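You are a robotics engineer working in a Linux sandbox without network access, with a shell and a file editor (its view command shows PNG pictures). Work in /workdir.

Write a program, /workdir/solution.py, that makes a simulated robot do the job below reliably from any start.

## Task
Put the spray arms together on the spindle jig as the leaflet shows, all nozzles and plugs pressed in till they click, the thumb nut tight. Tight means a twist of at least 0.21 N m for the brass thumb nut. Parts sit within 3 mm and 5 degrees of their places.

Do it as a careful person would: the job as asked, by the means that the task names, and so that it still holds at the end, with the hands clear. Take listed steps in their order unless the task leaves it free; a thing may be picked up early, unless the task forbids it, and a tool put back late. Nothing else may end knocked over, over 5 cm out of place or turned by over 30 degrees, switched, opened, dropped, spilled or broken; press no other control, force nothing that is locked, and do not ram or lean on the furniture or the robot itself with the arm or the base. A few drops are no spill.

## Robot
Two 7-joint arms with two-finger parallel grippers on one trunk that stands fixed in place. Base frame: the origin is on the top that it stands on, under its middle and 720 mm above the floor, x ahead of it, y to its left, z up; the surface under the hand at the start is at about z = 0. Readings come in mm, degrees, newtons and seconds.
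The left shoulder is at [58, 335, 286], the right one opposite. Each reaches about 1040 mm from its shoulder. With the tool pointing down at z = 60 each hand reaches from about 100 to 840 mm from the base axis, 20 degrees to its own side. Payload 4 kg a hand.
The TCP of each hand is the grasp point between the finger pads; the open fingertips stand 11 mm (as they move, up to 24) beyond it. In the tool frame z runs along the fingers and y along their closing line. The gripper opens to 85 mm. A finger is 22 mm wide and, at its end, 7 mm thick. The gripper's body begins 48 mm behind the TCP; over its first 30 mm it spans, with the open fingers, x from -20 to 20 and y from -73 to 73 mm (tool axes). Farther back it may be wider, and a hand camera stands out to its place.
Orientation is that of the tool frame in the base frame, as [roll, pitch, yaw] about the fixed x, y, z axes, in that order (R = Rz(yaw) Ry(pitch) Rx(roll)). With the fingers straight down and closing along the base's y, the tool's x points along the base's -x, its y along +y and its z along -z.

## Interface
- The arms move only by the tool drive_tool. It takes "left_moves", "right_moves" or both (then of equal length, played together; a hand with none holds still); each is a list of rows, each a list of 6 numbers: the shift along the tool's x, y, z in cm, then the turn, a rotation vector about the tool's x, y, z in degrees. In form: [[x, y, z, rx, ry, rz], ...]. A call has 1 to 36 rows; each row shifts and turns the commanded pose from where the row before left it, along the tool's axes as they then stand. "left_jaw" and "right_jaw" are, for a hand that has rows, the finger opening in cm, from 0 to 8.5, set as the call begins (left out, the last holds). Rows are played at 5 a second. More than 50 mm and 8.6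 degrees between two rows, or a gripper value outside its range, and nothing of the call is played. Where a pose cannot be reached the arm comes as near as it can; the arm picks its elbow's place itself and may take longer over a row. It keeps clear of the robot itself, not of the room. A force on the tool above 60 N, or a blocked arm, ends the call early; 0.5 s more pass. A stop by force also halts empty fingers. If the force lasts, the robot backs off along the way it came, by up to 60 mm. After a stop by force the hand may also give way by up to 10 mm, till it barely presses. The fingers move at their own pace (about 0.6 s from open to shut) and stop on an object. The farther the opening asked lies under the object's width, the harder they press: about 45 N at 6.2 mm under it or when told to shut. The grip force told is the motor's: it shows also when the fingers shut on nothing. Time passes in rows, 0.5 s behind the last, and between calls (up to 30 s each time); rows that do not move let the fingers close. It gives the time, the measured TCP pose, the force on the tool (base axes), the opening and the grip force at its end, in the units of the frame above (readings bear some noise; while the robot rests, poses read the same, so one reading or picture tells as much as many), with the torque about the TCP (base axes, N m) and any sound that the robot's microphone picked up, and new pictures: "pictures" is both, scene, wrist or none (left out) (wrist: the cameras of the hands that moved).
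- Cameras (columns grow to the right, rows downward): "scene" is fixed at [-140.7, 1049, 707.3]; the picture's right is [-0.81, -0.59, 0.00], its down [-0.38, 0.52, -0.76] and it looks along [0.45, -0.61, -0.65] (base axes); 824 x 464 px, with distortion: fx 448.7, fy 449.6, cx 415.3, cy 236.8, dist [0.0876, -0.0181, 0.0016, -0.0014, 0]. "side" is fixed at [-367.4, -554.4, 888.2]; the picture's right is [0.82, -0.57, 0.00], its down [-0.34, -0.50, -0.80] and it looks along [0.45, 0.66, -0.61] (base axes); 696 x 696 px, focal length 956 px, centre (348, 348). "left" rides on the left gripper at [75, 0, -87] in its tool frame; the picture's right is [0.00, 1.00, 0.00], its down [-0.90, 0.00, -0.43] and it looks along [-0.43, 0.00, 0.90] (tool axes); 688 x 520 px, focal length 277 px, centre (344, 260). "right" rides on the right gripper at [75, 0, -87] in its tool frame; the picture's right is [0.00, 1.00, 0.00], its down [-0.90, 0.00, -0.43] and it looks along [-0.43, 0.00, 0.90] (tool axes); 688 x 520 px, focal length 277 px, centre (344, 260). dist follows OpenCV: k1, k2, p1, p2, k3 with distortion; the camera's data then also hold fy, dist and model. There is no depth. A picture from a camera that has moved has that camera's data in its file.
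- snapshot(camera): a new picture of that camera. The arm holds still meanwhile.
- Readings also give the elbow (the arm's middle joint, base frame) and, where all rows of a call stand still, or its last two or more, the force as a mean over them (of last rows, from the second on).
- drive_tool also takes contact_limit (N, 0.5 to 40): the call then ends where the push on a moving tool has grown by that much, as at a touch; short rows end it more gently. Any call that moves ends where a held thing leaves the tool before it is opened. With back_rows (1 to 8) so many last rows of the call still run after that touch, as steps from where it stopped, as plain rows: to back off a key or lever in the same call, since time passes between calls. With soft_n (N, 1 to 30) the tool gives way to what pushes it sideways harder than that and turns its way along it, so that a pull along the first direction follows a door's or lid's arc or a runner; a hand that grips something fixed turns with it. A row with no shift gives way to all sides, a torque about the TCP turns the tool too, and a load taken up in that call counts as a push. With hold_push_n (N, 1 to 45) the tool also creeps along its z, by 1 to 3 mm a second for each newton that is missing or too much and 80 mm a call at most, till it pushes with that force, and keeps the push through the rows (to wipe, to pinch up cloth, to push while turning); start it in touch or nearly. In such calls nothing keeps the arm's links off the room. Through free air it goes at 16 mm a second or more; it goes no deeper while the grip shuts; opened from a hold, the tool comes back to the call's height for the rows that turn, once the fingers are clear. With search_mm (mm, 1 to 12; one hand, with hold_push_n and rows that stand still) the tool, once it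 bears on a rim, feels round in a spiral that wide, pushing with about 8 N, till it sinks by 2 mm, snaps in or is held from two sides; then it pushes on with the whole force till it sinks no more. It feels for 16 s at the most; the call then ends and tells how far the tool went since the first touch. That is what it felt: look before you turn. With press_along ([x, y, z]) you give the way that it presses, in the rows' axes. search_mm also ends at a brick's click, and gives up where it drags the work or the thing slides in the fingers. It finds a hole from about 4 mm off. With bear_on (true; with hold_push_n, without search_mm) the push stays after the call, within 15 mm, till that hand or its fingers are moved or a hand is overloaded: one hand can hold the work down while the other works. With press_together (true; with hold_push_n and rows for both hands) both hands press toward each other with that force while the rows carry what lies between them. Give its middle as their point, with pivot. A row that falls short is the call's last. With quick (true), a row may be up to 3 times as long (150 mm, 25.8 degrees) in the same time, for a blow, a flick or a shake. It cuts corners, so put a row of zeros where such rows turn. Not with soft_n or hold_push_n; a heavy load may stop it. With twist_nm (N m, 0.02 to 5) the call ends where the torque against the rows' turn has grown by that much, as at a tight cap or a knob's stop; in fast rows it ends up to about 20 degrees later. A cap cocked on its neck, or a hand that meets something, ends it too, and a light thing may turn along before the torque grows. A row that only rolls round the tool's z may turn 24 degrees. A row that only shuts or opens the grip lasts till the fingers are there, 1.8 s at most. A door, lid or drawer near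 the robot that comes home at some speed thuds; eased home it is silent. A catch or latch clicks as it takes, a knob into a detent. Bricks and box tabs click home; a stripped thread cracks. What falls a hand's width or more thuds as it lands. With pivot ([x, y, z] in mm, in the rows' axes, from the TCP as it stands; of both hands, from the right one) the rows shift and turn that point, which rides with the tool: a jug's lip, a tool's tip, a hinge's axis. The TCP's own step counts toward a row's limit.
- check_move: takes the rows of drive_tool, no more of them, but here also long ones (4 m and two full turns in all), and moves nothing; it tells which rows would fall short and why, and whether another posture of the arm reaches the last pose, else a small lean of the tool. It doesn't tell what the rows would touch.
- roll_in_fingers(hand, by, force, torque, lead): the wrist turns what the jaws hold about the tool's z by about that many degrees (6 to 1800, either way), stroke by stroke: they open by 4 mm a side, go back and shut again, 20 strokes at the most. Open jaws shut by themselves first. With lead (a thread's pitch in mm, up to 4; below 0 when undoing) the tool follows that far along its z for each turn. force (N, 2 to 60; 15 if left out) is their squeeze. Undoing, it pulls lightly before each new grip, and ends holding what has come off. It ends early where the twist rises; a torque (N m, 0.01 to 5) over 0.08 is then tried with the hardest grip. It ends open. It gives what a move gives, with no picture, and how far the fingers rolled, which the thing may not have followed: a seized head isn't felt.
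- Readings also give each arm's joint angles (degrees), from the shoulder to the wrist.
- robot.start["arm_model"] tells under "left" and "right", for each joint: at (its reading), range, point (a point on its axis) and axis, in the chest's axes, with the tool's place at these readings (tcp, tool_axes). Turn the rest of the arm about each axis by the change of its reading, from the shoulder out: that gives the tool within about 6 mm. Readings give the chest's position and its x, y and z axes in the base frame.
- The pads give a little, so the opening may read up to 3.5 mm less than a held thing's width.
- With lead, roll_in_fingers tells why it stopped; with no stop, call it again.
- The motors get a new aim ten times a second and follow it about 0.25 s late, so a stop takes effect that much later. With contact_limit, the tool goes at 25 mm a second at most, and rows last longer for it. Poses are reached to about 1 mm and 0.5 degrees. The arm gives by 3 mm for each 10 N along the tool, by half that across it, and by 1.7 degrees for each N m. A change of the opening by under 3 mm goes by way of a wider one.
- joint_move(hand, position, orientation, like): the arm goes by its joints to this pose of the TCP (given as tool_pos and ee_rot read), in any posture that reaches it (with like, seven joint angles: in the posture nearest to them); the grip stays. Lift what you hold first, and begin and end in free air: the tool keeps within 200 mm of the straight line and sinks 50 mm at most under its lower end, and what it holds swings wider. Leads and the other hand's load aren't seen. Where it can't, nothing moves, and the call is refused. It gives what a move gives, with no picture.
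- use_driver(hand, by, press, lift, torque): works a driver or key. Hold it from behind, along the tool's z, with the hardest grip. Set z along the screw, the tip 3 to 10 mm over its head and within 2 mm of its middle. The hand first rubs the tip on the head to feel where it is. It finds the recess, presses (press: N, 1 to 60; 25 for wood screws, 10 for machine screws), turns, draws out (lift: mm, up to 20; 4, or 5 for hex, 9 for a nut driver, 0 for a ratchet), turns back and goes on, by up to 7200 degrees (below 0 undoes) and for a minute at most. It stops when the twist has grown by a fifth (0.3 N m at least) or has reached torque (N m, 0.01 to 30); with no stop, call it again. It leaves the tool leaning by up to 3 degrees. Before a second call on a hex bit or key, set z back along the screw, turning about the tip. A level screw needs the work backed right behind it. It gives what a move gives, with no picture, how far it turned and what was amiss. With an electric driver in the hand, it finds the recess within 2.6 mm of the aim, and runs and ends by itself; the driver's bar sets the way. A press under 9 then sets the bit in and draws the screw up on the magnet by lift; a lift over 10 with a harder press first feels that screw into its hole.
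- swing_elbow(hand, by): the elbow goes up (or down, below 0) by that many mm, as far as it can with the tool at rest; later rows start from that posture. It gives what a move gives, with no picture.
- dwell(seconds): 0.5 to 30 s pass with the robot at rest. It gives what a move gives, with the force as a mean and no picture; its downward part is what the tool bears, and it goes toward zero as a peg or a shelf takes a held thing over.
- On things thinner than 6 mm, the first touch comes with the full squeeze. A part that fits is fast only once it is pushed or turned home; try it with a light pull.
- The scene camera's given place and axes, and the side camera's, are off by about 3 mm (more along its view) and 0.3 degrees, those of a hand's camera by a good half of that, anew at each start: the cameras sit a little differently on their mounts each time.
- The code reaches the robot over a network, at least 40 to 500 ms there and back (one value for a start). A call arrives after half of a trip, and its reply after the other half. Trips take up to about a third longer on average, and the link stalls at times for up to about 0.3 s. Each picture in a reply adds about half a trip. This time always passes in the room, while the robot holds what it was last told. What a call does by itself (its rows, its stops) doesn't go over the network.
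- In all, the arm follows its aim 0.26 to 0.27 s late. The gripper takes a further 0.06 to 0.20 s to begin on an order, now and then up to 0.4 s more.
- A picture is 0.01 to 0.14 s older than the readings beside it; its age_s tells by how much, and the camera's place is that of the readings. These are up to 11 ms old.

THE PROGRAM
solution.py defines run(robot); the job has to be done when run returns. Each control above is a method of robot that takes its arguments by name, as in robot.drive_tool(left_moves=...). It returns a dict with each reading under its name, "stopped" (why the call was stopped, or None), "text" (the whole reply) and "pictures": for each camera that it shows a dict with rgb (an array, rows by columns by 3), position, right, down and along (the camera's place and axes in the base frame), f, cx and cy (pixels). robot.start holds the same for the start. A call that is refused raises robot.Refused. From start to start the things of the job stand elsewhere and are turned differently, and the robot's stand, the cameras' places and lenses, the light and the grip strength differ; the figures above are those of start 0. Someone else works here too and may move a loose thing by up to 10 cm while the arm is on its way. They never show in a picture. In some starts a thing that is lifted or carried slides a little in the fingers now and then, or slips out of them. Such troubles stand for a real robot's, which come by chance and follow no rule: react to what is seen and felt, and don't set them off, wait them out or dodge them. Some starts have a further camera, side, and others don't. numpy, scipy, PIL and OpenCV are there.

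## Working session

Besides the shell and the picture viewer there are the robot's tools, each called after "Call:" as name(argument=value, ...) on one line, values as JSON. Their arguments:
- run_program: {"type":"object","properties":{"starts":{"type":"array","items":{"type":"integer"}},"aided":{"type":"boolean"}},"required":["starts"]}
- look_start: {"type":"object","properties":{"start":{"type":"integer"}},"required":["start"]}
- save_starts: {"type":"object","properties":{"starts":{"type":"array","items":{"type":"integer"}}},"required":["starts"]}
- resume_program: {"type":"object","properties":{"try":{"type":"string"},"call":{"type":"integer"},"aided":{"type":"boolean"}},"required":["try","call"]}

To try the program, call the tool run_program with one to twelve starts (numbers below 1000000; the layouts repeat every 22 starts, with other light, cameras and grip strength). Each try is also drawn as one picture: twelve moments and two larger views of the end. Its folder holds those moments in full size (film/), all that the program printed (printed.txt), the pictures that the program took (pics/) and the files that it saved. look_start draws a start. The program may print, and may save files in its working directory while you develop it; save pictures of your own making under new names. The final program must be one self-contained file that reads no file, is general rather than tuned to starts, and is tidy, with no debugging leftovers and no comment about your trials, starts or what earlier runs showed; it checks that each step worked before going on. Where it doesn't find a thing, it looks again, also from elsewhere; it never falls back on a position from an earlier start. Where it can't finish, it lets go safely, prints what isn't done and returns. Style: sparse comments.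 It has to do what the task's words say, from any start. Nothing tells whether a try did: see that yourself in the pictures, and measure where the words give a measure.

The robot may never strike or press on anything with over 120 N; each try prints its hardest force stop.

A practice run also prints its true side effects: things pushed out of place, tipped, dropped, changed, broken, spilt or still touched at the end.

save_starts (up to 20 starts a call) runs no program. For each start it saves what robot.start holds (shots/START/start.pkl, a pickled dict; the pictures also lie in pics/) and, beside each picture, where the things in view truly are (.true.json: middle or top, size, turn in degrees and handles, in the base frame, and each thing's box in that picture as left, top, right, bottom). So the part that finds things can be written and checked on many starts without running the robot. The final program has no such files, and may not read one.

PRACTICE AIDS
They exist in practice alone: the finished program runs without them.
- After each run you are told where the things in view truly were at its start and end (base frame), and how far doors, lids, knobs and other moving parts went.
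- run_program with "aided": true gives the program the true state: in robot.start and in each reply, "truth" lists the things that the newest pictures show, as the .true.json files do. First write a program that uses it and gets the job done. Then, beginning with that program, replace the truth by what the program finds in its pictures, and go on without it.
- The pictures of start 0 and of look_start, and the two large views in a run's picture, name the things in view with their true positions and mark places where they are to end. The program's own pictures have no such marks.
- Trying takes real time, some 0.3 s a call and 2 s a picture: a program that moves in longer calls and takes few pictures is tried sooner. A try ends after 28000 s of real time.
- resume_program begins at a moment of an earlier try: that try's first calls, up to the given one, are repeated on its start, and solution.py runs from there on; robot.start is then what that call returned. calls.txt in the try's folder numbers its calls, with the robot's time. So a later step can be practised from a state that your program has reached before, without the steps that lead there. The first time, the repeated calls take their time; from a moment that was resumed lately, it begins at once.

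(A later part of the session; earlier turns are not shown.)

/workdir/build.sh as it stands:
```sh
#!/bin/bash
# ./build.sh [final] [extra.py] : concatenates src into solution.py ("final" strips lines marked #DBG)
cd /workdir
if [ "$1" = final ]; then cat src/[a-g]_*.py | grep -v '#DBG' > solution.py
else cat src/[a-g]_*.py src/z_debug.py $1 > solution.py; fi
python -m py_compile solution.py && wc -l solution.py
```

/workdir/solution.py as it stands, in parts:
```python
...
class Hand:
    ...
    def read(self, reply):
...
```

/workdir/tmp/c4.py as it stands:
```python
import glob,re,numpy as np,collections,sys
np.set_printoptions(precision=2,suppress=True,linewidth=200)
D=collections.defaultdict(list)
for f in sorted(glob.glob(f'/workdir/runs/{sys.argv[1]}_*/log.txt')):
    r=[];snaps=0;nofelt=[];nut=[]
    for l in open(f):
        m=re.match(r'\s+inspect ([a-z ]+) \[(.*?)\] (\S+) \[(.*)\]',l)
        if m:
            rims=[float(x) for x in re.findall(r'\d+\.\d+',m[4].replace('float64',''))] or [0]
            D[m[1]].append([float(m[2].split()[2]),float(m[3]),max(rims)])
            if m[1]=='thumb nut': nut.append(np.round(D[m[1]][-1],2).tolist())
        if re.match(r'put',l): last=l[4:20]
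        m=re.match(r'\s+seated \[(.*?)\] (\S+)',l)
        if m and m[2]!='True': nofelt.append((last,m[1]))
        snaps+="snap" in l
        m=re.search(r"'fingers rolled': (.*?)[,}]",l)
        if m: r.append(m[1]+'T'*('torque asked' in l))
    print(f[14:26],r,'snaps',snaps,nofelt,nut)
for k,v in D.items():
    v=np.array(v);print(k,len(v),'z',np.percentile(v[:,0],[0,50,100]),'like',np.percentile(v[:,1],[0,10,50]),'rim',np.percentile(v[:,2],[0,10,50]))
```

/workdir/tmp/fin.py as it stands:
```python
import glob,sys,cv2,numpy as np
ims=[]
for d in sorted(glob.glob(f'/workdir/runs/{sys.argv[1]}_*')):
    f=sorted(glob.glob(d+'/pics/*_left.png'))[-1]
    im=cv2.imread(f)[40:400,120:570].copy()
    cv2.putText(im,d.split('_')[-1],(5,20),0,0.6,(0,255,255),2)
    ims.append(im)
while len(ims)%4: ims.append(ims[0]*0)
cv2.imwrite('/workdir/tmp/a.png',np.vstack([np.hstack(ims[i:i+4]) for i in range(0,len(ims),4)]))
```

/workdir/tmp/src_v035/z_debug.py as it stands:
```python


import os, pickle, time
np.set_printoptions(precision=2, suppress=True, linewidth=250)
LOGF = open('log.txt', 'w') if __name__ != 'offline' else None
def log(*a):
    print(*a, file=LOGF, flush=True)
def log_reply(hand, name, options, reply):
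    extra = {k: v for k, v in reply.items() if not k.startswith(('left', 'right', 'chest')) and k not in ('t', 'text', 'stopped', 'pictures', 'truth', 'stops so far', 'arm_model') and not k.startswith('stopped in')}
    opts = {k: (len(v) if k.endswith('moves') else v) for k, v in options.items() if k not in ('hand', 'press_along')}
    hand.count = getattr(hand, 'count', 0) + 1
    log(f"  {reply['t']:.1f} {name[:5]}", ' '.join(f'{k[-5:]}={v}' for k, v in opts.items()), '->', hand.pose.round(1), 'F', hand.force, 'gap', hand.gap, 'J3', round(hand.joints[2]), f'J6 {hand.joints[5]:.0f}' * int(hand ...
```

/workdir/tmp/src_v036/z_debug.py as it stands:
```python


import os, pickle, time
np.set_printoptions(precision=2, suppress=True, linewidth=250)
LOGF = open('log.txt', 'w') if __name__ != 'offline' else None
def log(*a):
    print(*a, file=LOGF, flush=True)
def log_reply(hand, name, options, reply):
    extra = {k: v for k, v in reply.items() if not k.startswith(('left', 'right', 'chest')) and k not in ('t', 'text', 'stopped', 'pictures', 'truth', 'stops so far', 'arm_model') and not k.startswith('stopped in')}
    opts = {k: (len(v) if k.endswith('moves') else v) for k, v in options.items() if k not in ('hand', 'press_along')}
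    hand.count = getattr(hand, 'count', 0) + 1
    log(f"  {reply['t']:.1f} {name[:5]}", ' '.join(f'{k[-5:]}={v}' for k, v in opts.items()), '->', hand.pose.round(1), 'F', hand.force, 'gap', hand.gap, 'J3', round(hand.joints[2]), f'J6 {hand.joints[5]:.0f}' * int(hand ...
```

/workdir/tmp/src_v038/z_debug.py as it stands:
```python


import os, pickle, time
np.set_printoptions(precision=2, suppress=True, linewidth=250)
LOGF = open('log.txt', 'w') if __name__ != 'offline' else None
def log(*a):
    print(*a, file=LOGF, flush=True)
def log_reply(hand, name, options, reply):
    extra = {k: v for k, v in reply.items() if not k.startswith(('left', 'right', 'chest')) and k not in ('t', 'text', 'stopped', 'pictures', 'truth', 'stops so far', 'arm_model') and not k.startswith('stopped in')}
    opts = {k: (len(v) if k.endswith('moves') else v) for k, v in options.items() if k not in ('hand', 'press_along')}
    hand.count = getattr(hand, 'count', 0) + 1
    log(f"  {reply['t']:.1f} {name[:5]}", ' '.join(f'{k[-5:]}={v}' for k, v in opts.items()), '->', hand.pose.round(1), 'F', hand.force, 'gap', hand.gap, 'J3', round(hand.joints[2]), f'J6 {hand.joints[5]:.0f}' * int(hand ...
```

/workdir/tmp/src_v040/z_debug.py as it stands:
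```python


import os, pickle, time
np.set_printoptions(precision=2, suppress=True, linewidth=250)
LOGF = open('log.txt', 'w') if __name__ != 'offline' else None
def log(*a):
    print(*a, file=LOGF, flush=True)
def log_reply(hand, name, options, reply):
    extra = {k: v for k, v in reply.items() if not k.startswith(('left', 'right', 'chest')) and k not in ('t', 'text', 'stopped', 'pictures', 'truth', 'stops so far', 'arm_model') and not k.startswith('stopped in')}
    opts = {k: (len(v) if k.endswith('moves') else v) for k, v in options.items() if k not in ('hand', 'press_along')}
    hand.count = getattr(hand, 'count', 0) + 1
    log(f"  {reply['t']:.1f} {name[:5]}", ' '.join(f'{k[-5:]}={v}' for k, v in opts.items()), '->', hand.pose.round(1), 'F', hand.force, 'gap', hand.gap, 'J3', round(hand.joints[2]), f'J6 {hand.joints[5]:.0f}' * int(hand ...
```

Call:
run_program(starts=[136,137,138,139,140,141,142,143,144,145,146,147])

```text
start 136: the program ran to its end; ended at 851 s after 354 calls; force stops 0; side effects: none; picture: runs/041_start136/film.png
truly, at the start (base frame, mm): wash arm middle [364.0, 497.0, 9.0], turned 2.0 degrees; rinse arm middle [342.0, 56.0, 8.0], turned -2.0 degrees; bearing bush middle [435.0, 574.0, 6.0], turned -75.0 degrees; spacer sleeve middle [308.0, 687.0, 14.0], turned -162.0 degrees; thrust ring middle [134.0, 14.0, 5.0], turned 34.0 degrees; wash nozzle middle [46.0, 589.0, 12.0], turned -94.0 degrees; wash nozzle middle [519.0, 552.0, 12.0], turned 102.0 degrees; wash nozzle middle [81.0, 445.0, 12.0], turned -40.0 degrees; large end plug middle [125.0, 710.0, 12.0], turned -130.0 degrees; wash nozzle middle [174.0, 377.0, 12.0], turned -112.0 degrees; wash nozzle middle [429.0, 693.0, 12.0], turned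 -3.0 degrees; wash nozzle middle [505.0, 601.0, 12.0], turned -60.0 degrees; large end plug middle [576.0, 537.0, 12.0], turned -142.0 degrees; rinse nozzle middle [184.0, 75.0, 12.0], turned 79.0 degrees; small end plug middle [79.0, -54.0, 12.0], turned 27.0 degrees; small end plug middle [398.0, 4.0, 12.0], turned -165.0 degrees
truly, at the end (base frame, mm): wash arm middle [345.0, 271.0, 41.0], turned -90.0 degrees; rinse arm middle [345.0, 270.0, 85.0], turned 0.0 degrees; bearing bush middle [345.0, 270.0, 26.0], turned -66.0 degrees; spacer sleeve middle [345.0, 270.0, 64.0], turned -168.0 degrees; thrust ring middle [345.0, 270.0, 97.0], turned 42.0 degrees; wash nozzle middle [346.0, 379.0, 53.0], turned -77.0 degrees; wash nozzle middle [345.0, 221.0, 53.0], turned 88.0 degrees; wash nozzle middle [345.0, 321.0, 53.0], turned -42.0 degrees; large end plug middle [346.0, 411.0, 53.0], turned 165.0 degrees; wash nozzle middle [346.0, 350.0, 53.0], turned 163.0 degrees; wash nozzle middle [345.0, 192.0, 53.0], turned -143.0 degrees; wash nozzle middle [344.0, 163.0, 53.0], turned -73.0 degrees; large end plug middle [344.0, 131.0, 53.0], turned 98.0 degrees; rinse nozzle middle [260.0, 270.0, 96.0], turned 71.0 degrees; small end plug middle [225.0, 270.0, 96.0], turned 28.0 degrees; small end plug middle [465.0, 271.0, 96.0], turned -100.0 degrees
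The spray arms are assembled and the thumb nut is tight.

start 137: the program ran to its end; ended at 1137 s after 499 calls; force stops 0; side effects: none; picture: runs/041_start137/film.png
truly, at the start (base frame, mm): wash arm middle [345.0, 512.0, 9.0], turned 1.0 degrees; rinse arm middle [353.0, 73.0, 8.0], turned -2.0 degrees; bearing bush middle [574.0, 627.0, 6.0], turned 165.0 degrees; spacer sleeve middle [510.0, 713.0, 14.0], turned -49.0 degrees; thrust ring middle [108.0, -78.0, 5.0], turned -138.0 degrees; wash nozzle middle [285.0, 717.0, 12.0], turned -78.0 degrees; wash nozzle middle [143.0, 459.0, 12.0], turned 67.0 degrees; wash nozzle middle [55.0, 459.0, 12.0], turned -14.0 degrees; large end plug middle [121.0, 628.0, 12.0], turned -155.0 degrees; wash nozzle middle [332.0, 704.0, 12.0], turned -68.0 degrees; wash nozzle middle [112.0, 579.0, 12.0], turned 14.0 degrees; wash nozzle middle [126.0, 674.0, 12.0], turned -31.0 degrees; large end plug middle [495.0, 589.0, 12.0], turned -40.0 degrees; rinse nozzle middle [560.0, -93.0, 12.0], turned -95.0 degrees; small end plug middle [275.0, 11.0, 12.0], turned 35.0 degrees; small end plug middle [404.0, -42.0, 12.0], turned 86.0 degrees
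truly, at the end (base frame, mm): wash arm middle [345.0, 269.0, 41.0], turned -90.0 degrees; rinse arm middle [345.0, 271.0, 85.0], turned 0.0 degrees; bearing bush middle [345.0, 270.0, 26.0], turned 66.0 degrees; spacer sleeve middle [345.0, 270.0, 64.0], turned -117.0 degrees; thrust ring middle [346.0, 270.0, 97.0], turned -4.0 degrees; wash nozzle middle [345.0, 219.0, 53.0], turned 179.0 degrees; wash nozzle middle [345.0, 319.0, 53.0], turned 61.0 degrees; wash nozzle middle [345.0, 190.0, 53.0], turned -20.0 degrees; large end plug middle [345.0, 409.0, 53.0], turned 136.0 degrees; wash nozzle middle [345.0, 161.0, 53.0], turned 94.0 degrees; wash nozzle middle [345.0, 348.0, 53.0], turned 45.0 degrees; wash nozzle middle [345.0, 377.0, 53.0], turned -153.0 degrees; large end plug middle [345.0, 129.0, 53.0], turned -48.0 degrees; rinse nozzle middle [260.0, 271.0, 96.0], turned -153.0 degrees; small end plug middle [466.0, 270.0, 96.0], turned 80.0 degrees; small end plug middle [225.0, 271.0, 95.0], turned 106.0 degrees
the wash nozzle was not where it had been seen
the wash nozzle slipped out of the fingers
the rinse nozzle slipped out of the fingers
The spray arms are assembled and the thumb nut is tight.

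start 138: the program ran to its end; ended at 849 s after 368 calls; force stops 0; side effects: none; picture: runs/041_start138/film.png
truly, at the start (base frame, mm): wash arm middle [350.0, 492.0, 9.0], turned -2.0 degrees; rinse arm middle [350.0, 52.0, 8.0], turned 2.0 degrees; bearing bush middle [225.0, 716.0, 6.0], turned -128.0 degrees; spacer sleeve middle [73.0, 564.0, 14.0], turned 110.0 degrees; thrust ring middle [385.0, -16.0, 5.0], turned 120.0 degrees; wash nozzle middle [292.0, 731.0, 12.0], turned 110.0 degrees; wash nozzle middle [122.0, 399.0, 12.0], turned -51.0 degrees; wash nozzle middle [474.0, 587.0, 12.0], turned 125.0 degrees; large end plug middle [181.0, 359.0, 12.0], turned 1.0 degrees; wash nozzle middle [420.0, 694.0, 12.0], turned 106.0 degrees; wash nozzle middle [496.0, 629.0, 12.0], turned 8.0 degrees; wash nozzle middle [567.0, 518.0, 12.0], turned 16.0 degrees; large end plug middle [284.0, 685.0, 12.0], turned 88.0 degrees; rinse nozzle middle [109.0, 136.0, 12.0], turned -74.0 degrees; small end plug middle [513.0, 19.0, 12.0], turned 22.0 degrees; small end plug middle [55.0, 156.0, 12.0], turned 27.0 degrees
truly, at the end (base frame, mm): wash arm middle [345.0, 271.0, 41.0], turned -90.0 degrees; rinse arm middle [345.0, 270.0, 85.0], turned 0.0 degrees; bearing bush middle [345.0, 270.0, 26.0], turned -115.0 degrees; spacer sleeve middle [344.0, 270.0, 64.0], turned 0.0 degrees; thrust ring middle [346.0, 270.0, 97.0], turned -176.0 degrees; wash nozzle middle [345.0, 350.0, 53.0], turned 4.0 degrees; wash nozzle middle [345.0, 321.0, 53.0], turned -12.0 degrees; wash nozzle middle [345.0, 379.0, 53.0], turned 118.0 degrees; large end plug middle [345.0, 411.0, 53.0], turned -72.0 degrees; wash nozzle middle [345.0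, 221.0, 53.0], turned 39.0 degrees; wash nozzle middle [345.0, 192.0, 53.0], turned -8.0 degrees; wash nozzle middle [345.0, 163.0, 53.0], turned 14.0 degrees; large end plug middle [346.0, 131.0, 53.0], turned 22.0 degrees; rinse nozzle middle [260.0, 271.0, 95.0], turned -84.0 degrees; small end plug middle [465.0, 270.0, 95.0], turned 66.0 degrees; small end plug middle [225.0, 271.0, 96.0], turned 46.0 degrees
The spray arms are assembled and the thumb nut is tight.

start 139: the program ran to its end; ended at 901 s after 384 calls; force stops 0; side effects: none; picture: runs/041_start139/film.png
truly, at the start (base frame, mm): wash arm middle [207.0, 506.0, 9.0], turned 177.0 degrees; rinse arm middle [331.0, 56.0, 8.0], turned 1.0 degrees; bearing bush middle [609.0, 632.0, 6.0], turned -177.0 degrees; spacer sleeve middle [470.0, 580.0, 14.0], turned -170.0 degrees; thrust ring middle [443.0, -19.0, 5.0], turned -77.0 degrees; wash nozzle middle [212.0, 717.0, 12.0], turned -142.0 degrees; wash nozzle middle [165.0, 587.0, 12.0], turned 55.0 degrees; wash nozzle middle [106.0, 383.0, 12.0], turned 3.0 degrees; large end plug middle [534.0, 572.0, 12.0], turned 69.0 degrees; wash nozzle middle [170.0, 270.0, 12.0], turned 49.0 degrees; wash nozzle middle [499.0, 642.0, 12.0], turned -66.0 degrees; wash nozzle middle [341.0, 705.0, 12.0], turned 153.0 degrees; large end plug middle [663.0, 510.0, 12.0], turned -74.0 degrees; rinse nozzle middle [137.0, 163.0, 12.0], turned -8.0 degrees; small end plug middle [53.0, -129.0, 12.0], turned 147.0 degrees; small end plug middle [135.0, 43.0, 12.0], turned -94.0 degrees
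truly, at the end (base frame, mm): wash arm middle [345.0, 270.0, 41.0], turned 90.0 degrees; rinse arm middle [344.0, 270.0, 85.0], turned 180.0 degrees; bearing bush middle [344.0, 270.0, 26.0], turned 86.0 degrees; spacer sleeve middle [345.0, 270.0, 64.0], turned 106.0 degrees; thrust ring middle [344.0, 270.0, 97.0], turned -83.0 degrees; wash nozzle middle [345.0, 220.0, 53.0], turned 136.0 degrees; wash nozzle middle [344.0, 349.0, 53.0], turned -48.0 degrees; wash nozzle middle [344.0, 378.0, 53.0], turned -112.0 degrees; large end plug middle [344.0, 410.0, 53.0], turned 23.0 degrees; wash nozzle middle [345.0, 320.0, 53.0], turned 130.0 degrees; wash nozzle middle [345.0, 162.0, 53.0], turned -114.0 degrees; wash nozzle middle [345.0, 191.0, 53.0], turned 48.0 degrees; large end plug middle [345.0, 130.0, 53.0], turned 102.0 degrees; rinse nozzle middle [292.0, 270.0, 95.0], turned 36.0 degrees; small end plug middle [224.0, 271.0, 96.0], turned 124.0 degrees; small end plug middle [464.0, 269.0, 95.0], turned -91.0 degrees
The spray arms are assembled and the thumb nut is tight.

start 140: the program ran to its end; ended at 1075 s after 449 calls; force stops 0; side effects: none; picture: runs/041_start140/film.png
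truly, at the start (base frame, mm): wash arm middle [295.0, 532.0, 9.0], turned 2.0 degrees; rinse arm middle [289.0, 96.0, 8.0], turned 6.0 degrees; bearing bush middle [408.0, 634.0, 6.0], turned 39.0 degrees; spacer sleeve middle [242.0, 749.0, 14.0], turned -45.0 degrees; thrust ring middle [54.0, 115.0, 5.0], turned -155.0 degrees; wash nozzle middle [127.0, 618.0, 12.0], turned -85.0 degrees; wash nozzle middle [452.0, 733.0, 12.0], turned 80.0 degrees; wash nozzle middle [506.0, 601.0, 12.0], turned 1.0 degrees; large end plug middle [36.0, 616.0, 12.0], turned -146.0 degrees; wash nozzle middle [329.0, 753.0, 12.0], turned 170.0 degrees; wash nozzle middle [129.0, 715.0, 12.0], turned -170.0 degrees; wash nozzle middle [372.0, 765.0, 12.0], turned 26.0 degrees; large end plug middle [193.0, 748.0, 12.0], turned -16.0 degrees; rinse nozzle middle [444.0, -9.0, 12.0], turned -102.0 degrees; small end plug middle [395.0, -29.0, 12.0], turned -27.0 degrees; small end plug middle [7.0, 225.0, 12.0], turned 167.0 degrees
truly, at the end (base frame, mm): wash arm middle [295.0, 320.0, 41.0], turned 90.0 degrees; rinse arm middle [295.0, 320.0, 85.0], turned 0.0 degrees; bearing bush middle [296.0, 320.0, 26.0], turned -41.0 degrees; spacer sleeve middle [295.0, 321.0, 64.0], turned -36.0 degrees; thrust ring middle [295.0, 320.0, 97.0], turned -129.0 degrees; wash nozzle middle [296.0, 428.0, 53.0], turned -91.0 degrees; wash nozzle middle [296.0, 399.0, 53.0], turned 78.0 degrees; wash nozzle middle [295.0, 370.0, 53.0], turned 1.0 degrees; large end plug middle [296.0, 459.0, 54.0], turned 178.0 degrees; wash nozzle middle [295.0, 241.0, 53.0], turned 179.0 degrees; wash nozzle middle [295.0, 212.0, 53.0], turned -15.0 degrees; wash nozzle middle [295.0, 270.0, 53.0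], turned -159.0 degrees; large end plug middle [294.0, 180.0, 53.0], turned -105.0 degrees; rinse nozzle middle [380.0, 320.0, 96.0], turned -23.0 degrees; small end plug middle [415.0, 321.0, 96.0], turned 17.0 degrees; small end plug middle [175.0, 319.0, 96.0], turned -96.0 degrees
the wash arm was not where it had been seen
the wash nozzle slipped out of the fingers
The spray arms are assembled and the thumb nut is tight.

start 141: the program ran to its end; ended at 1064 s after 407 calls; force stops 0; side effects: none; picture: runs/041_start141/film.png
truly, at the start (base frame, mm): wash arm middle [251.0, 470.0, 9.0], turned 1.0 degrees; rinse arm middle [272.0, 52.0, 8.0], turned 2.0 degrees; bearing bush middle [570.0, 672.0, 6.0], turned -104.0 degrees; spacer sleeve middle [493.0, 559.0, 14.0], turned 22.0 degrees; thrust ring middle [530.0, -7.0, 5.0], turned 117.0 degrees; wash nozzle middle [373.0, 630.0, 12.0], turned -173.0 degrees; wash nozzle middle [26.0, 543.0, 12.0], turned -103.0 degrees; wash nozzle middle [396.0, 700.0, 12.0], turned -23.0 degrees; large end plug middle [265.0, 727.0, 12.0], turned 0.0 degrees; wash nozzle middle [121.0, 677.0, 12.0], turned 70.0 degrees; wash nozzle middle [370.0, 557.0, 12.0], turned 98.0 degrees; wash nozzle middle [29.0, 642.0, 12.0], turned -103.0 degrees; large end plug middle [435.0, 546.0, 12.0], turned -50.0 degrees; rinse nozzle middle [472.0, 25.0, 12.0], turned -136.0 degrees; small end plug middle [377.0, -29.0, 12.0], turned 0.0 degrees; small end plug middle [450.0, -48.0, 12.0], turned -36.0 degrees
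truly, at the end (base frame, mm): wash arm middle [295.0, 269.0, 41.0], turned -90.0 degrees; rinse arm middle [295.0, 270.0, 85.0], turned 180.0 degrees; bearing bush middle [295.0, 269.0, 26.0], turned 162.0 degrees; spacer sleeve middle [295.0, 270.0, 64.0], turned -63.0 degrees; thrust ring middle [295.0, 270.0, 97.0], turned -156.0 degrees; wash nozzle middle [295.0, 348.0, 53.0], turned 40.0 degrees; wash nozzle middle [295.0, 319.0, 53.0], turned 159.0 degrees; wash nozzle middle [294.0, 377.0, 53.0], turned -35.0 degrees; large end plug middle [294.0, 409.0, 53.0], turned -27.0 degrees; wash nozzle middle [296.0, 190.0, 53.0], turned -40.0 degrees; wash nozzle middle [296.0, 161.0, 53.0], turned 18.0 degrees; wash nozzle middle [295.0, 219.0, 53.0], turned -163.0 degrees; large end plug middle [296.0, 129.0, 53.0], turned -154.0 degrees; rinse nozzle middle [380.0, 269.0, 96.0], turned -82.0 degrees; small end plug middle [415.0, 269.0, 96.0], turned 75.0 degrees; small end plug middle [175.0, 271.0, 95.0], turned 75.0 degrees
the wash nozzle was not where it had been seen
the thumb nut was not where it had been seen
the small end plug was not where it had been seen
The spray arms are assembled and the thumb nut is tight.

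start 142: the program ran to its end; ended at 885 s after 357 calls; force stops 0; side effects: none; picture: runs/041_start142/film.png
truly, at the start (base frame, mm): wash arm middle [350.0, 592.0, 9.0], turned 1.0 degrees; rinse arm middle [350.0, 152.0, 8.0], turned 2.0 degrees; bearing bush middle [616.0, 728.0, 6.0], turned 103.0 degrees; spacer sleeve middle [77.0, 676.0, 14.0], turned 27.0 degrees; thrust ring middle [615.0, 68.0, 5.0], turned 9.0 degrees; wash nozzle middle [465.0, 681.0, 12.0], turned -1.0 degrees; wash nozzle middle [152.0, 487.0, 12.0], turned 150.0 degrees; wash nozzle middle [178.0, 821.0, 12.0], turned -152.0 degrees; large end plug middle [51.0, 600.0, 12.0], turned 123.0 degrees; wash nozzle middle [546.0, 649.0, 12.0], turned 133.0 degrees; wash nozzle middle [532.0, 824.0, 12.0], turned -143.0 degrees; wash nozzle middle [104.0, 566.0, 12.0], turned 16.0 degrees; large end plug middle [377.0, 784.0, 12.0], turned -120.0 degrees; rinse nozzle middle [263.0, 107.0, 12.0], turned -177.0 degrees; small end plug middle [126.0, 76.0, 12.0], turned 159.0 degrees; small end plug middle [171.0, 138.0, 12.0], turned -74.0 degrees
truly, at the end (base frame, mm): wash arm middle [345.0, 371.0, 41.0], turned 90.0 degrees; rinse arm middle [345.0, 371.0, 85.0], turned 0.0 degrees; bearing bush middle [345.0, 370.0, 26.0], turned 8.0 degrees; spacer sleeve middle [345.0, 370.0, 64.0], turned -106.0 degrees; thrust ring middle [345.0, 370.0, 97.0], turned 101.0 degrees; wash nozzle middle [345.0, 421.0, 53.0], turned 19.0 degrees; wash nozzle middle [345.0, 321.0, 53.0], turned 61.0 degrees; wash nozzle middle [346.0, 263.0, 53.0], turned 139.0 degrees; large end plug middle [346.0, 231.0, 53.0], turned 101.0 degrees; wash nozzle middle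 [345.0, 450.0, 53.0], turned 105.0 degrees; wash nozzle middle [344.0, 479.0, 53.0], turned -81.0 degrees; wash nozzle middle [345.0, 292.0, 53.0], turned 30.0 degrees; large end plug middle [344.0, 511.0, 53.0], turned -133.0 degrees; rinse nozzle middle [397.0, 371.0, 96.0], turned -177.0 degrees; small end plug middle [225.0, 371.0, 96.0], turned 174.0 degrees; small end plug middle [465.0, 370.0, 96.0], turned -77.0 degrees
The spray arms are assembled and the thumb nut is tight.

start 143: the program ran to its end; ended at 895 s after 396 calls; force stops 0; side effects: none; picture: runs/041_start143/film.png
truly, at the start (base frame, mm): wash arm middle [311.0, 589.0, 9.0], turned 2.0 degrees; rinse arm middle [350.0, 141.0, 8.0], turned 0.0 degrees; bearing bush middle [331.0, 807.0, 6.0], turned 35.0 degrees; spacer sleeve middle [536.0, 787.0, 14.0], turned -133.0 degrees; thrust ring middle [172.0, 136.0, 5.0], turned -85.0 degrees; wash nozzle middle [141.0, 805.0, 12.0], turned 25.0 degrees; wash nozzle middle [576.0, 694.0, 12.0], turned -158.0 degrees; wash nozzle middle [174.0, 526.0, 12.0], turned -61.0 degrees; large end plug middle [52.0, 609.0, 12.0], turned 20.0 degrees; wash nozzle middle [506.0, 676.0, 12.0], turned -144.0 degrees; wash nozzle middle [83.0, 772.0, 12.0], turned -112.0 degrees; wash nozzle middle [477.0, 839.0, 12.0], turned 144.0 degrees; large end plug middle [425.0, 720.0, 12.0], turned 149.0 degrees; rinse nozzle middle [545.0, 126.0, 12.0], turned 68.0 degrees; small end plug middle [493.0, 18.0, 12.0], turned -148.0 degrees; small end plug middle [166.0, 256.0, 12.0], turned 96.0 degrees
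truly, at the end (base frame, mm): wash arm middle [346.0, 370.0, 41.0], turned 90.0 degrees; rinse arm middle [346.0, 370.0, 85.0], turned -180.0 degrees; bearing bush middle [345.0, 370.0, 26.0], turned 2.0 degrees; spacer sleeve middle [345.0, 370.0, 64.0], turned 111.0 degrees; thrust ring middle [344.0, 370.0, 97.0], turned -61.0 degrees; wash nozzle middle [346.0, 262.0, 53.0], turned -41.0 degrees; wash nozzle middle [346.0, 449.0, 53.0], turned -143.0 degrees; wash nozzle middle [346.0, 320.0, 53.0], turned -62.0 degrees; large end plug middle [346.0, 230.0, 53.0], turned 0.0 degrees; wash nozzle middle [346.0, 420.0, 53.0], turned -128.0 degrees; wash nozzle middle [346.0, 291.0, 53.0], turned 132.0 degrees; wash nozzle middle [345.0, 478.0, 53.0], turned 45.0 degrees; large end plug middle [345.0, 510.0, 53.0], turned 103.0 degrees; rinse nozzle middle [398.0, 370.0, 96.0], turned 130.0 degrees; small end plug middle [466.0, 370.0, 95.0], turned -74.0 degrees; small end plug middle [226.0, 369.0, 96.0], turned 120.0 degrees
the rinse nozzle slipped out of the fingers
The spray arms are assembled and the thumb nut is tight.

start 144: the program ran to its end; ended at 812 s after 359 calls; force stops 0; side effects: none; picture: runs/041_start144/film.png
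truly, at the start (base frame, mm): wash arm middle [339.0, 608.0, 9.0], turned -4.0 degrees; rinse arm middle [319.0, 169.0, 8.0], turned 3.0 degrees; bearing bush middle [593.0, 630.0, 6.0], turned -12.0 degrees; spacer sleeve middle [540.0, 640.0, 14.0], turned -55.0 degrees; thrust ring middle [582.0, 30.0, 5.0], turned -39.0 degrees; wash nozzle middle [231.0, 808.0, 12.0], turned 106.0 degrees; wash nozzle middle [345.0, 807.0, 12.0], turned -73.0 degrees; wash nozzle middle [67.0, 677.0, 12.0], turned 132.0 degrees; large end plug middle [414.0, 823.0, 12.0], turned -16.0 degrees; wash nozzle middle [126.0, 679.0, 12.0], turned -135.0 degrees; wash nozzle middle [622.0, 728.0, 12.0], turned 114.0 degrees; wash nozzle middle [123.0, 453.0, 12.0], turned 115.0 degrees; large end plug middle [426.0, 764.0, 12.0], turned -22.0 degrees; rinse nozzle middle [420.0, 113.0, 12.0], turned 88.0 degrees; small end plug middle [491.0, 75.0, 12.0], turned -26.0 degrees; small end plug middle [168.0, 66.0, 12.0], turned 135.0 degrees
truly, at the end (base frame, mm): wash arm middle [345.0, 370.0, 41.0], turned 90.0 degrees; rinse arm middle [345.0, 370.0, 85.0], turned 0.0 degrees; bearing bush middle [345.0, 370.0, 26.0], turned -93.0 degrees; spacer sleeve middle [345.0, 371.0, 64.0], turned -32.0 degrees; thrust ring middle [344.0, 371.0, 97.0], turned -54.0 degrees; wash nozzle middle [345.0, 420.0, 53.0], turned 32.0 degrees; wash nozzle middle [345.0, 449.0, 53.0], turned -70.0 degrees; wash nozzle middle [344.0, 291.0, 53.0], turned -13.0 degrees; large end plug middle [346.0, 510.0, 53.0], turned -52.0 degrees; wash nozzle middle [344.0, 262.0, 53.0], turned 122.0 degrees; wash nozzle middle [346.0, 478.0, 53.0], turned 88.0 degrees; wash nozzle middle [345.0, 320.0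, 53.0], turned 28.0 degrees; large end plug middle [344.0, 230.0, 53.0], turned -63.0 degrees; rinse nozzle middle [430.0, 370.0, 96.0], turned -153.0 degrees; small end plug middle [225.0, 371.0, 96.0], turned 14.0 degrees; small end plug middle [465.0, 369.0, 96.0], turned 157.0 degrees
The spray arms are assembled and the thumb nut is tight.

start 145: the program ran to its end; ended at 831 s after 361 calls; force stops 0; side effects: none; picture: runs/041_start145/film.png
truly, at the start (base frame, mm): wash arm middle [341.0, 500.0, 9.0], turned -7.0 degrees; rinse arm middle [351.0, 66.0, 8.0], turned -1.0 degrees; bearing bush middle [552.0, 670.0, 6.0], turned -21.0 degrees; spacer sleeve middle [383.0, 724.0, 14.0], turned -151.0 degrees; thrust ring middle [412.0, -61.0, 5.0], turned -66.0 degrees; wash nozzle middle [255.0, 694.0, 12.0], turned -49.0 degrees; wash nozzle middle [137.0, 247.0, 12.0], turned 68.0 degrees; wash nozzle middle [137.0, 345.0, 12.0], turned -101.0 degrees; large end plug middle [141.0, 722.0, 12.0], turned -64.0 degrees; wash nozzle middle [150.0, 670.0, 12.0], turned -1.0 degrees; wash nozzle middle [249.0, 744.0, 12.0], turned -85.0 degrees; wash nozzle middle [536.0, 524.0, 12.0], turned 177.0 degrees; large end plug middle [439.0, 659.0, 12.0], turned 115.0 degrees; rinse nozzle middle [165.0, 149.0, 12.0], turned 107.0 degrees; small end plug middle [126.0, 68.0, 12.0], turned -87.0 degrees; small end plug middle [175.0, 210.0, 12.0], turned 94.0 degrees
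truly, at the end (base frame, mm): wash arm middle [345.0, 269.0, 41.0], turned -90.0 degrees; rinse arm middle [346.0, 270.0, 85.0], turned 0.0 degrees; bearing bush middle [345.0, 270.0, 26.0], turned -117.0 degrees; spacer sleeve middle [345.0, 270.0, 64.0], turned -154.0 degrees; thrust ring middle [344.0, 270.0, 97.0], turned 7.0 degrees; wash nozzle middle [345.0, 219.0, 53.0], turned -58.0 degrees; wash nozzle middle [346.0, 377.0, 53.0], turned 52.0 degrees; wash nozzle middle [345.0, 319.0, 53.0], turned -56.0 degrees; large end plug middle [346.0, 409.0, 53.0], turned -70.0 degrees; wash nozzle middle [346.0, 348.0, 53.0], turned -76.0 degrees; wash nozzle middle [345.0, 190.0, 53.0], turned -85.0 degrees; wash nozzle middle [345.0, 161.0, 53.0], turned 134.0 degrees; large end plug middle [344.0, 129.0, 53.0], turned 111.0 degrees; rinse nozzle middle [261.0, 269.0, 96.0], turned 113.0 degrees; small end plug middle [466.0, 270.0, 96.0], turned -89.0 degrees; small end plug middle [226.0, 269.0, 95.0], turned 89.0 degrees
the wash arm was not where it had been seen
The spray arms are assembled and the thumb nut is tight.

start 146: the program ran to its end; ended at 835 s after 358 calls; force stops 0; side effects: none; picture: runs/041_start146/film.png
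truly, at the start (base frame, mm): wash arm middle [329.0, 596.0, 9.0], turned -1.0 degrees; rinse arm middle [327.0, 141.0, 8.0], turned -7.0 degrees; bearing bush middle [157.0, 791.0, 6.0], turned -93.0 degrees; spacer sleeve middle [473.0, 816.0, 14.0], turned -179.0 degrees; thrust ring middle [395.0, -28.0, 5.0], turned -90.0 degrees; wash nozzle middle [158.0, 372.0, 12.0], turned 86.0 degrees; wash nozzle middle [579.0, 708.0, 12.0], turned -124.0 degrees; wash nozzle middle [631.0, 699.0, 12.0], turned -68.0 degrees; large end plug middle [468.0, 697.0, 12.0], turned 0.0 degrees; wash nozzle middle [142.0, 471.0, 12.0], turned 87.0 degrees; wash nozzle middle [180.0, 543.0, 12.0], turned 17.0 degrees; wash nozzle middle [177.0, 690.0, 12.0], turned 86.0 degrees; large end plug middle [75.0, 707.0, 12.0], turned 63.0 degrees; rinse nozzle middle [182.0, 304.0, 12.0], turned -120.0 degrees; small end plug middle [177.0, 210.0, 12.0], turned -53.0 degrees; small end plug middle [577.0, 50.0, 12.0], turned 28.0 degrees
truly, at the end (base frame, mm): wash arm middle [346.0, 369.0, 41.0], turned 90.0 degrees; rinse arm middle [345.0, 370.0, 85.0], turned -180.0 degrees; bearing bush middle [345.0, 370.0, 26.0], turned -111.0 degrees; spacer sleeve middle [345.0, 370.0, 64.0], turned 67.0 degrees; thrust ring middle [345.0, 369.0, 97.0], turned 7.0 degrees; wash nozzle middle [346.0, 319.0, 53.0], turned 7.0 degrees; wash nozzle middle [345.0, 448.0, 53.0], turned -98.0 degrees; wash nozzle middle [345.0, 477.0, 53.0], turned -77.0 degrees; large end plug middle [345.0, 509.0, 53.0], turned -3.0 degrees; wash nozzle middle [346.0, 290.0, 53.0], turned 99.0 degrees; wash nozzle middle [346.0, 261.0, 53.0], turned 42.0 degrees; wash nozzle middle [345.0, 419.0, 53.0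], turned 33.0 degrees; large end plug middle [346.0, 229.0, 53.0], turned 68.0 degrees; rinse nozzle middle [397.0, 371.0, 96.0], turned -152.0 degrees; small end plug middle [225.0, 370.0, 96.0], turned -35.0 degrees; small end plug middle [465.0, 371.0, 96.0], turned 96.0 degrees
The spray arms are assembled and the thumb nut is tight.

start 147: the program ran to its end; ended at 847 s after 366 calls; force stops 0; side effects: none; picture: runs/041_start147/film.png
truly, at the start (base frame, mm): wash arm middle [328.0, 476.0, 9.0], turned -1.0 degrees; rinse arm middle [332.0, 37.0, 8.0], turned -1.0 degrees; bearing bush middle [494.0, 581.0, 6.0], turned -53.0 degrees; spacer sleeve middle [361.0, 702.0, 14.0], turned 129.0 degrees; thrust ring middle [391.0, -41.0, 5.0], turned 179.0 degrees; wash nozzle middle [175.0, 609.0, 12.0], turned 99.0 degrees; wash nozzle middle [297.0, 713.0, 12.0], turned 125.0 degrees; wash nozzle middle [406.0, 717.0, 12.0], turned -126.0 degrees; large end plug middle [438.0, 559.0, 12.0], turned -169.0 degrees; wash nozzle middle [118.0, 461.0, 12.0], turned 20.0 degrees; wash nozzle middle [132.0, 631.0, 12.0], turned -121.0 degrees; wash nozzle middle [409.0, 675.0, 12.0], turned -178.0 degrees; large end plug middle [65.0, 570.0, 12.0], turned 79.0 degrees; rinse nozzle middle [148.0, 113.0, 12.0], turned 51.0 degrees; small end plug middle [543.0, -56.0, 12.0], turned -27.0 degrees; small end plug middle [90.0, 56.0, 12.0], turned -119.0 degrees
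truly, at the end (base frame, mm): wash arm middle [345.0, 270.0, 41.0], turned -90.0 degrees; rinse arm middle [346.0, 270.0, 85.0], turned -180.0 degrees; bearing bush middle [345.0, 271.0, 26.0], turned -107.0 degrees; spacer sleeve middle [345.0, 270.0, 64.0], turned 118.0 degrees; thrust ring middle [345.0, 269.0, 97.0], turned -126.0 degrees; wash nozzle middle [345.0, 349.0, 53.0], turned -25.0 degrees; wash nozzle middle [345.0, 220.0, 53.0], turned 122.0 degrees; wash nozzle middle [346.0, 162.0, 53.0], turned -136.0 degrees; large end plug middle [346.0, 130.0, 53.0], turned 64.0 degrees; wash nozzle middle [345.0, 320.0, 53.0], turned 41.0 degrees; wash nozzle middle [345.0, 378.0, 53.0], turned 179.0 degrees; wash nozzle middle [346.0, 191.0, 53.0], turned 102.0 degrees; large end plug middle [344.0, 410.0, 53.0], turned 89.0 degrees; rinse nozzle middle [294.0, 270.0, 96.0], turned 68.0 degrees; small end plug middle [466.0, 271.0, 96.0], turned 44.0 degrees; small end plug middle [225.0, 269.0, 96.0], turned -149.0 degrees
The spray arms are assembled and the thumb nut is tight.
```

```bash
cd /workdir; python tmp/c4.py 041 2>&1 | cut -c1-150 | head -12; python tmp/fin.py 041
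```

```text
041_start136 ['1030.0', '740.0', '398.0T'] snaps 14 [] [[-0.86, 0.77, 0.61], [-0.57, 0.81, 0.61]]
041_start137 ['1030.0', '740.0', '398.0T'] snaps 14 [] [[-0.23, 0.67, 0.49], [-0.64, 0.65, 0.56]]
041_start138 ['1030.0', '740.0', '398.0T'] snaps 14 [('large end plug [', '1.61 0.23 1.31')] [[-0.98, 0.74, 0.62], [-0.71, 0.71, 0.62]]
041_start139 ['1030.0', '740.0', '425.0T'] snaps 14 [] [[-0.95, 0.74, 0.57], [-0.91, 0.54, 0.49]]
041_start140 ['960.0', '820.0', '372.0T'] snaps 14 [] [[-0.5, 0.78, 0.64], [-0.49, 0.68, 0.61]]
041_start141 ['960.0', '820.0', '372.0T'] snaps 14 [] [[-0.67, 0.83, 0.62], [-0.54, 0.69, 0.67]]
041_start142 ['1030.0', '740.0', '397.0T'] snaps 14 [] [[-0.73, 0.73, 0.58], [-0.47, 0.68, 0.63]]
041_start143 ['1030.0', '740.0', '398.0T'] snaps 14 [] [[-1.05, 0.73, 0.6], [-0.39, 0.71, 0.6]]
041_start144 ['1030.0', '740.0', '424.0T'] snaps 14 [] [[-1.03, 0.75, 0.62], [-0.76, 0.74, 0.6]]
041_start145 ['1030.0', '740.0', '372.0T'] snaps 14 [] [[-0.13, 0.68, 0.56], [-0.39, 0.72, 0.52]]
041_start146 ['1030.0', '740.0', '397.0T'] snaps 14 [] [[-0.84, 0.82, 0.6], [-0.42, 0.78, 0.63]]
041_start147 ['1030.0', '740.0', '372.0T'] snaps 14 [] [[-0.49, 0.58, 0.55], [-1.13, 0.59, 0.46]]
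```

View /workdir/tmp/a.png

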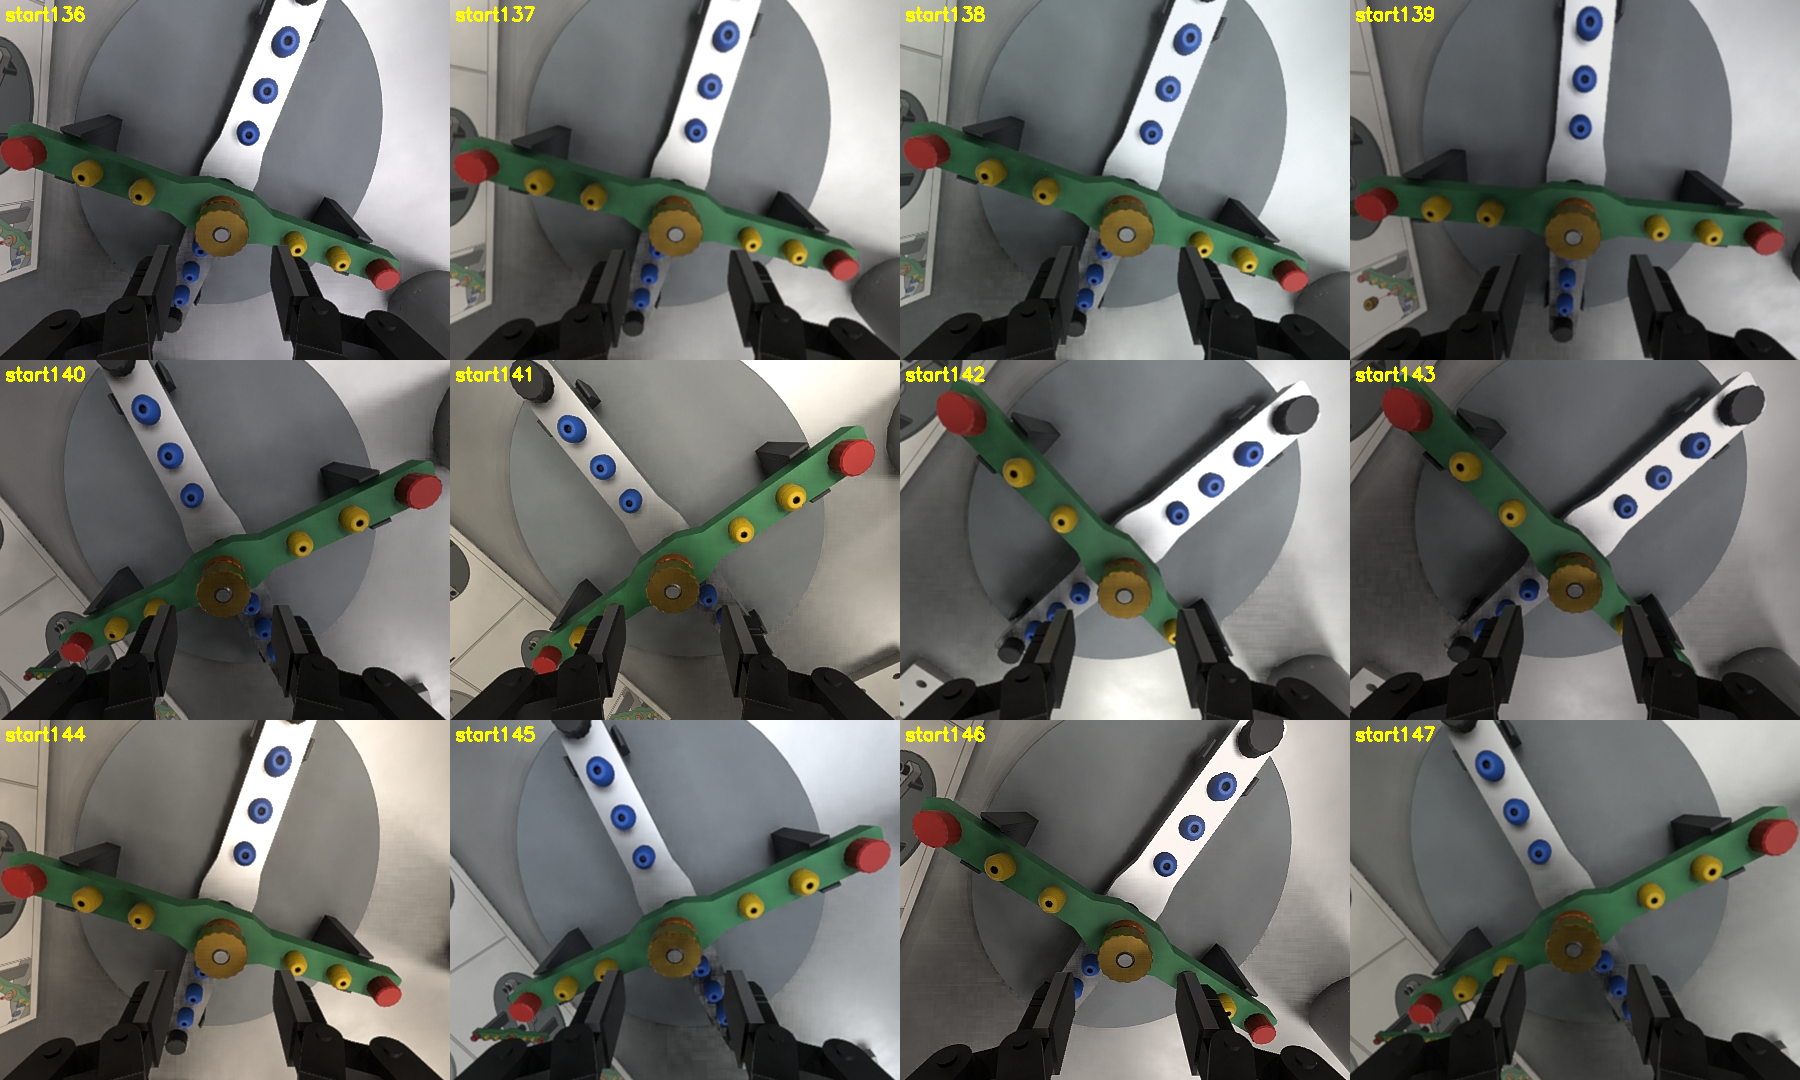

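```bash
cd /workdir && ./build.sh final && python - <<'E'
import ast,re,collections
src=open('solution.py').read()
tree=ast.parse(src)
words=collections.Counter(re.findall(r'[A-Za-z_]\w*',src))
names=set()
for n in ast.walk(tree):
    if isinstance(n,(ast.FunctionDef,ast.ClassDef)): names.add(n.name)
    elif isinstance(n,ast.Name) and isinstance(n.ctx,ast.Store): names.add(n.id)
    elif isinstance(n,ast.Attribute) and isinstance(n.ctx,ast.Store): names.add(n.attr)
    elif isinstance(n,ast.alias): names.add((n.asname or n.name))
print('once:',[n for n in names if words[n]<2])
loads={n.attr for n in ast.walk(tree) if isinstance(n,ast.Attribute) and isinstance(n.ctx,ast.Load)}
print('attr stored, never read:',{n.attr for n in ast.walk(tree) if isinstance(n,ast.Attribute) and isinstance(n.ctx,ast.Store)}-loads)
for f in ast.walk(tree):
    if isinstance(f,ast.FunctionDef):
        st={n.id for n in ast.walk(f) if isinstance(n,ast.Name) and isinstance(n.ctx,ast.Store)}|{a.arg for a in f.args.args}
        ld={n.id for n in ast.walk(f) if isinstance(n,ast.Name) and isinstance(n.ctx,ast.Load)}
        un=st-ld-{'_','self'}
        if un: print('unused in',f.name,un)
L=src.splitlines()
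print('max len',max(map(len,L)),'over 120:',sum(len(l)>120 for l in L),'over 130:',sum(len(l)>130 for l in L))
print([l.strip()[:110] for l in L if '#' in l and not l.startswith('# ---')])
print(re.findall(r'log\(|truth|DBG|open\(|print\(.*',src))
E
head -c 700 runs/041_start137/calls.txt; grep -i "thud\|left the\|leaves" runs/041_start137/calls.txt | cut -c1-200 | head -5; ls runs/041_start137
```

```text
1759 solution.py
once: ['NUT_TRAVEL']
attr stored, never read: {'force'}
max len 132 over 120: 29 over 130: 1
['LEAST_LEAN = 12  # with the upper arm more upright than this, a swing lets the elbow wander', "# The arms' columns, the zone that the arm keeps free round the left one, and the camera pole."]
['print(f"Stopped: {trouble}.")', 'print(f"Not done: {\', \'.join(steps)}." if steps else "The spray arms are assembled and the thumb nut is tight.")']
1 3.0 s drive_tool
2 6.7 s drive_tool
3 10.1 s drive_tool
4 13.4 s drive_tool
5 13.5 s snapshot
6 16.1 s drive_tool
7 16.3 s snapshot
8 20.6 s drive_tool
9 23.9 s joint_move
10 24.1 s snapshot
11 27.5 s drive_tool
12 27.6 s snapshot
13 31.7 s drive_tool
14 35.2 s drive_tool
15 35.4 s snapshot
16 37.2 s drive_tool
17 37.4 s snapshot
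18 39.5 s drive_tool
19 42.5 s joint_move
20 42.6 s snapshot
21 45.1 s drive_tool
22 45.3 s snapshot
23 48.4 s drive_tool
24 51.3 s drive_tool
25 51.5 s snapshot
26 55.1 s drive_tool
27 55.2 s snapshot
28 57.5 s drive_tool
29 57.7 s snapshot
30 59.8 s drive_tool
31 60.0 s snapshot
32 62.0 s drive_tool
33 62.1 s snapshot
34 96.1 s drive_tool
35 99.6 s drive_tool
36calls.txt
film
film.png
log.txt
pics
printed.txt
solution.py
```

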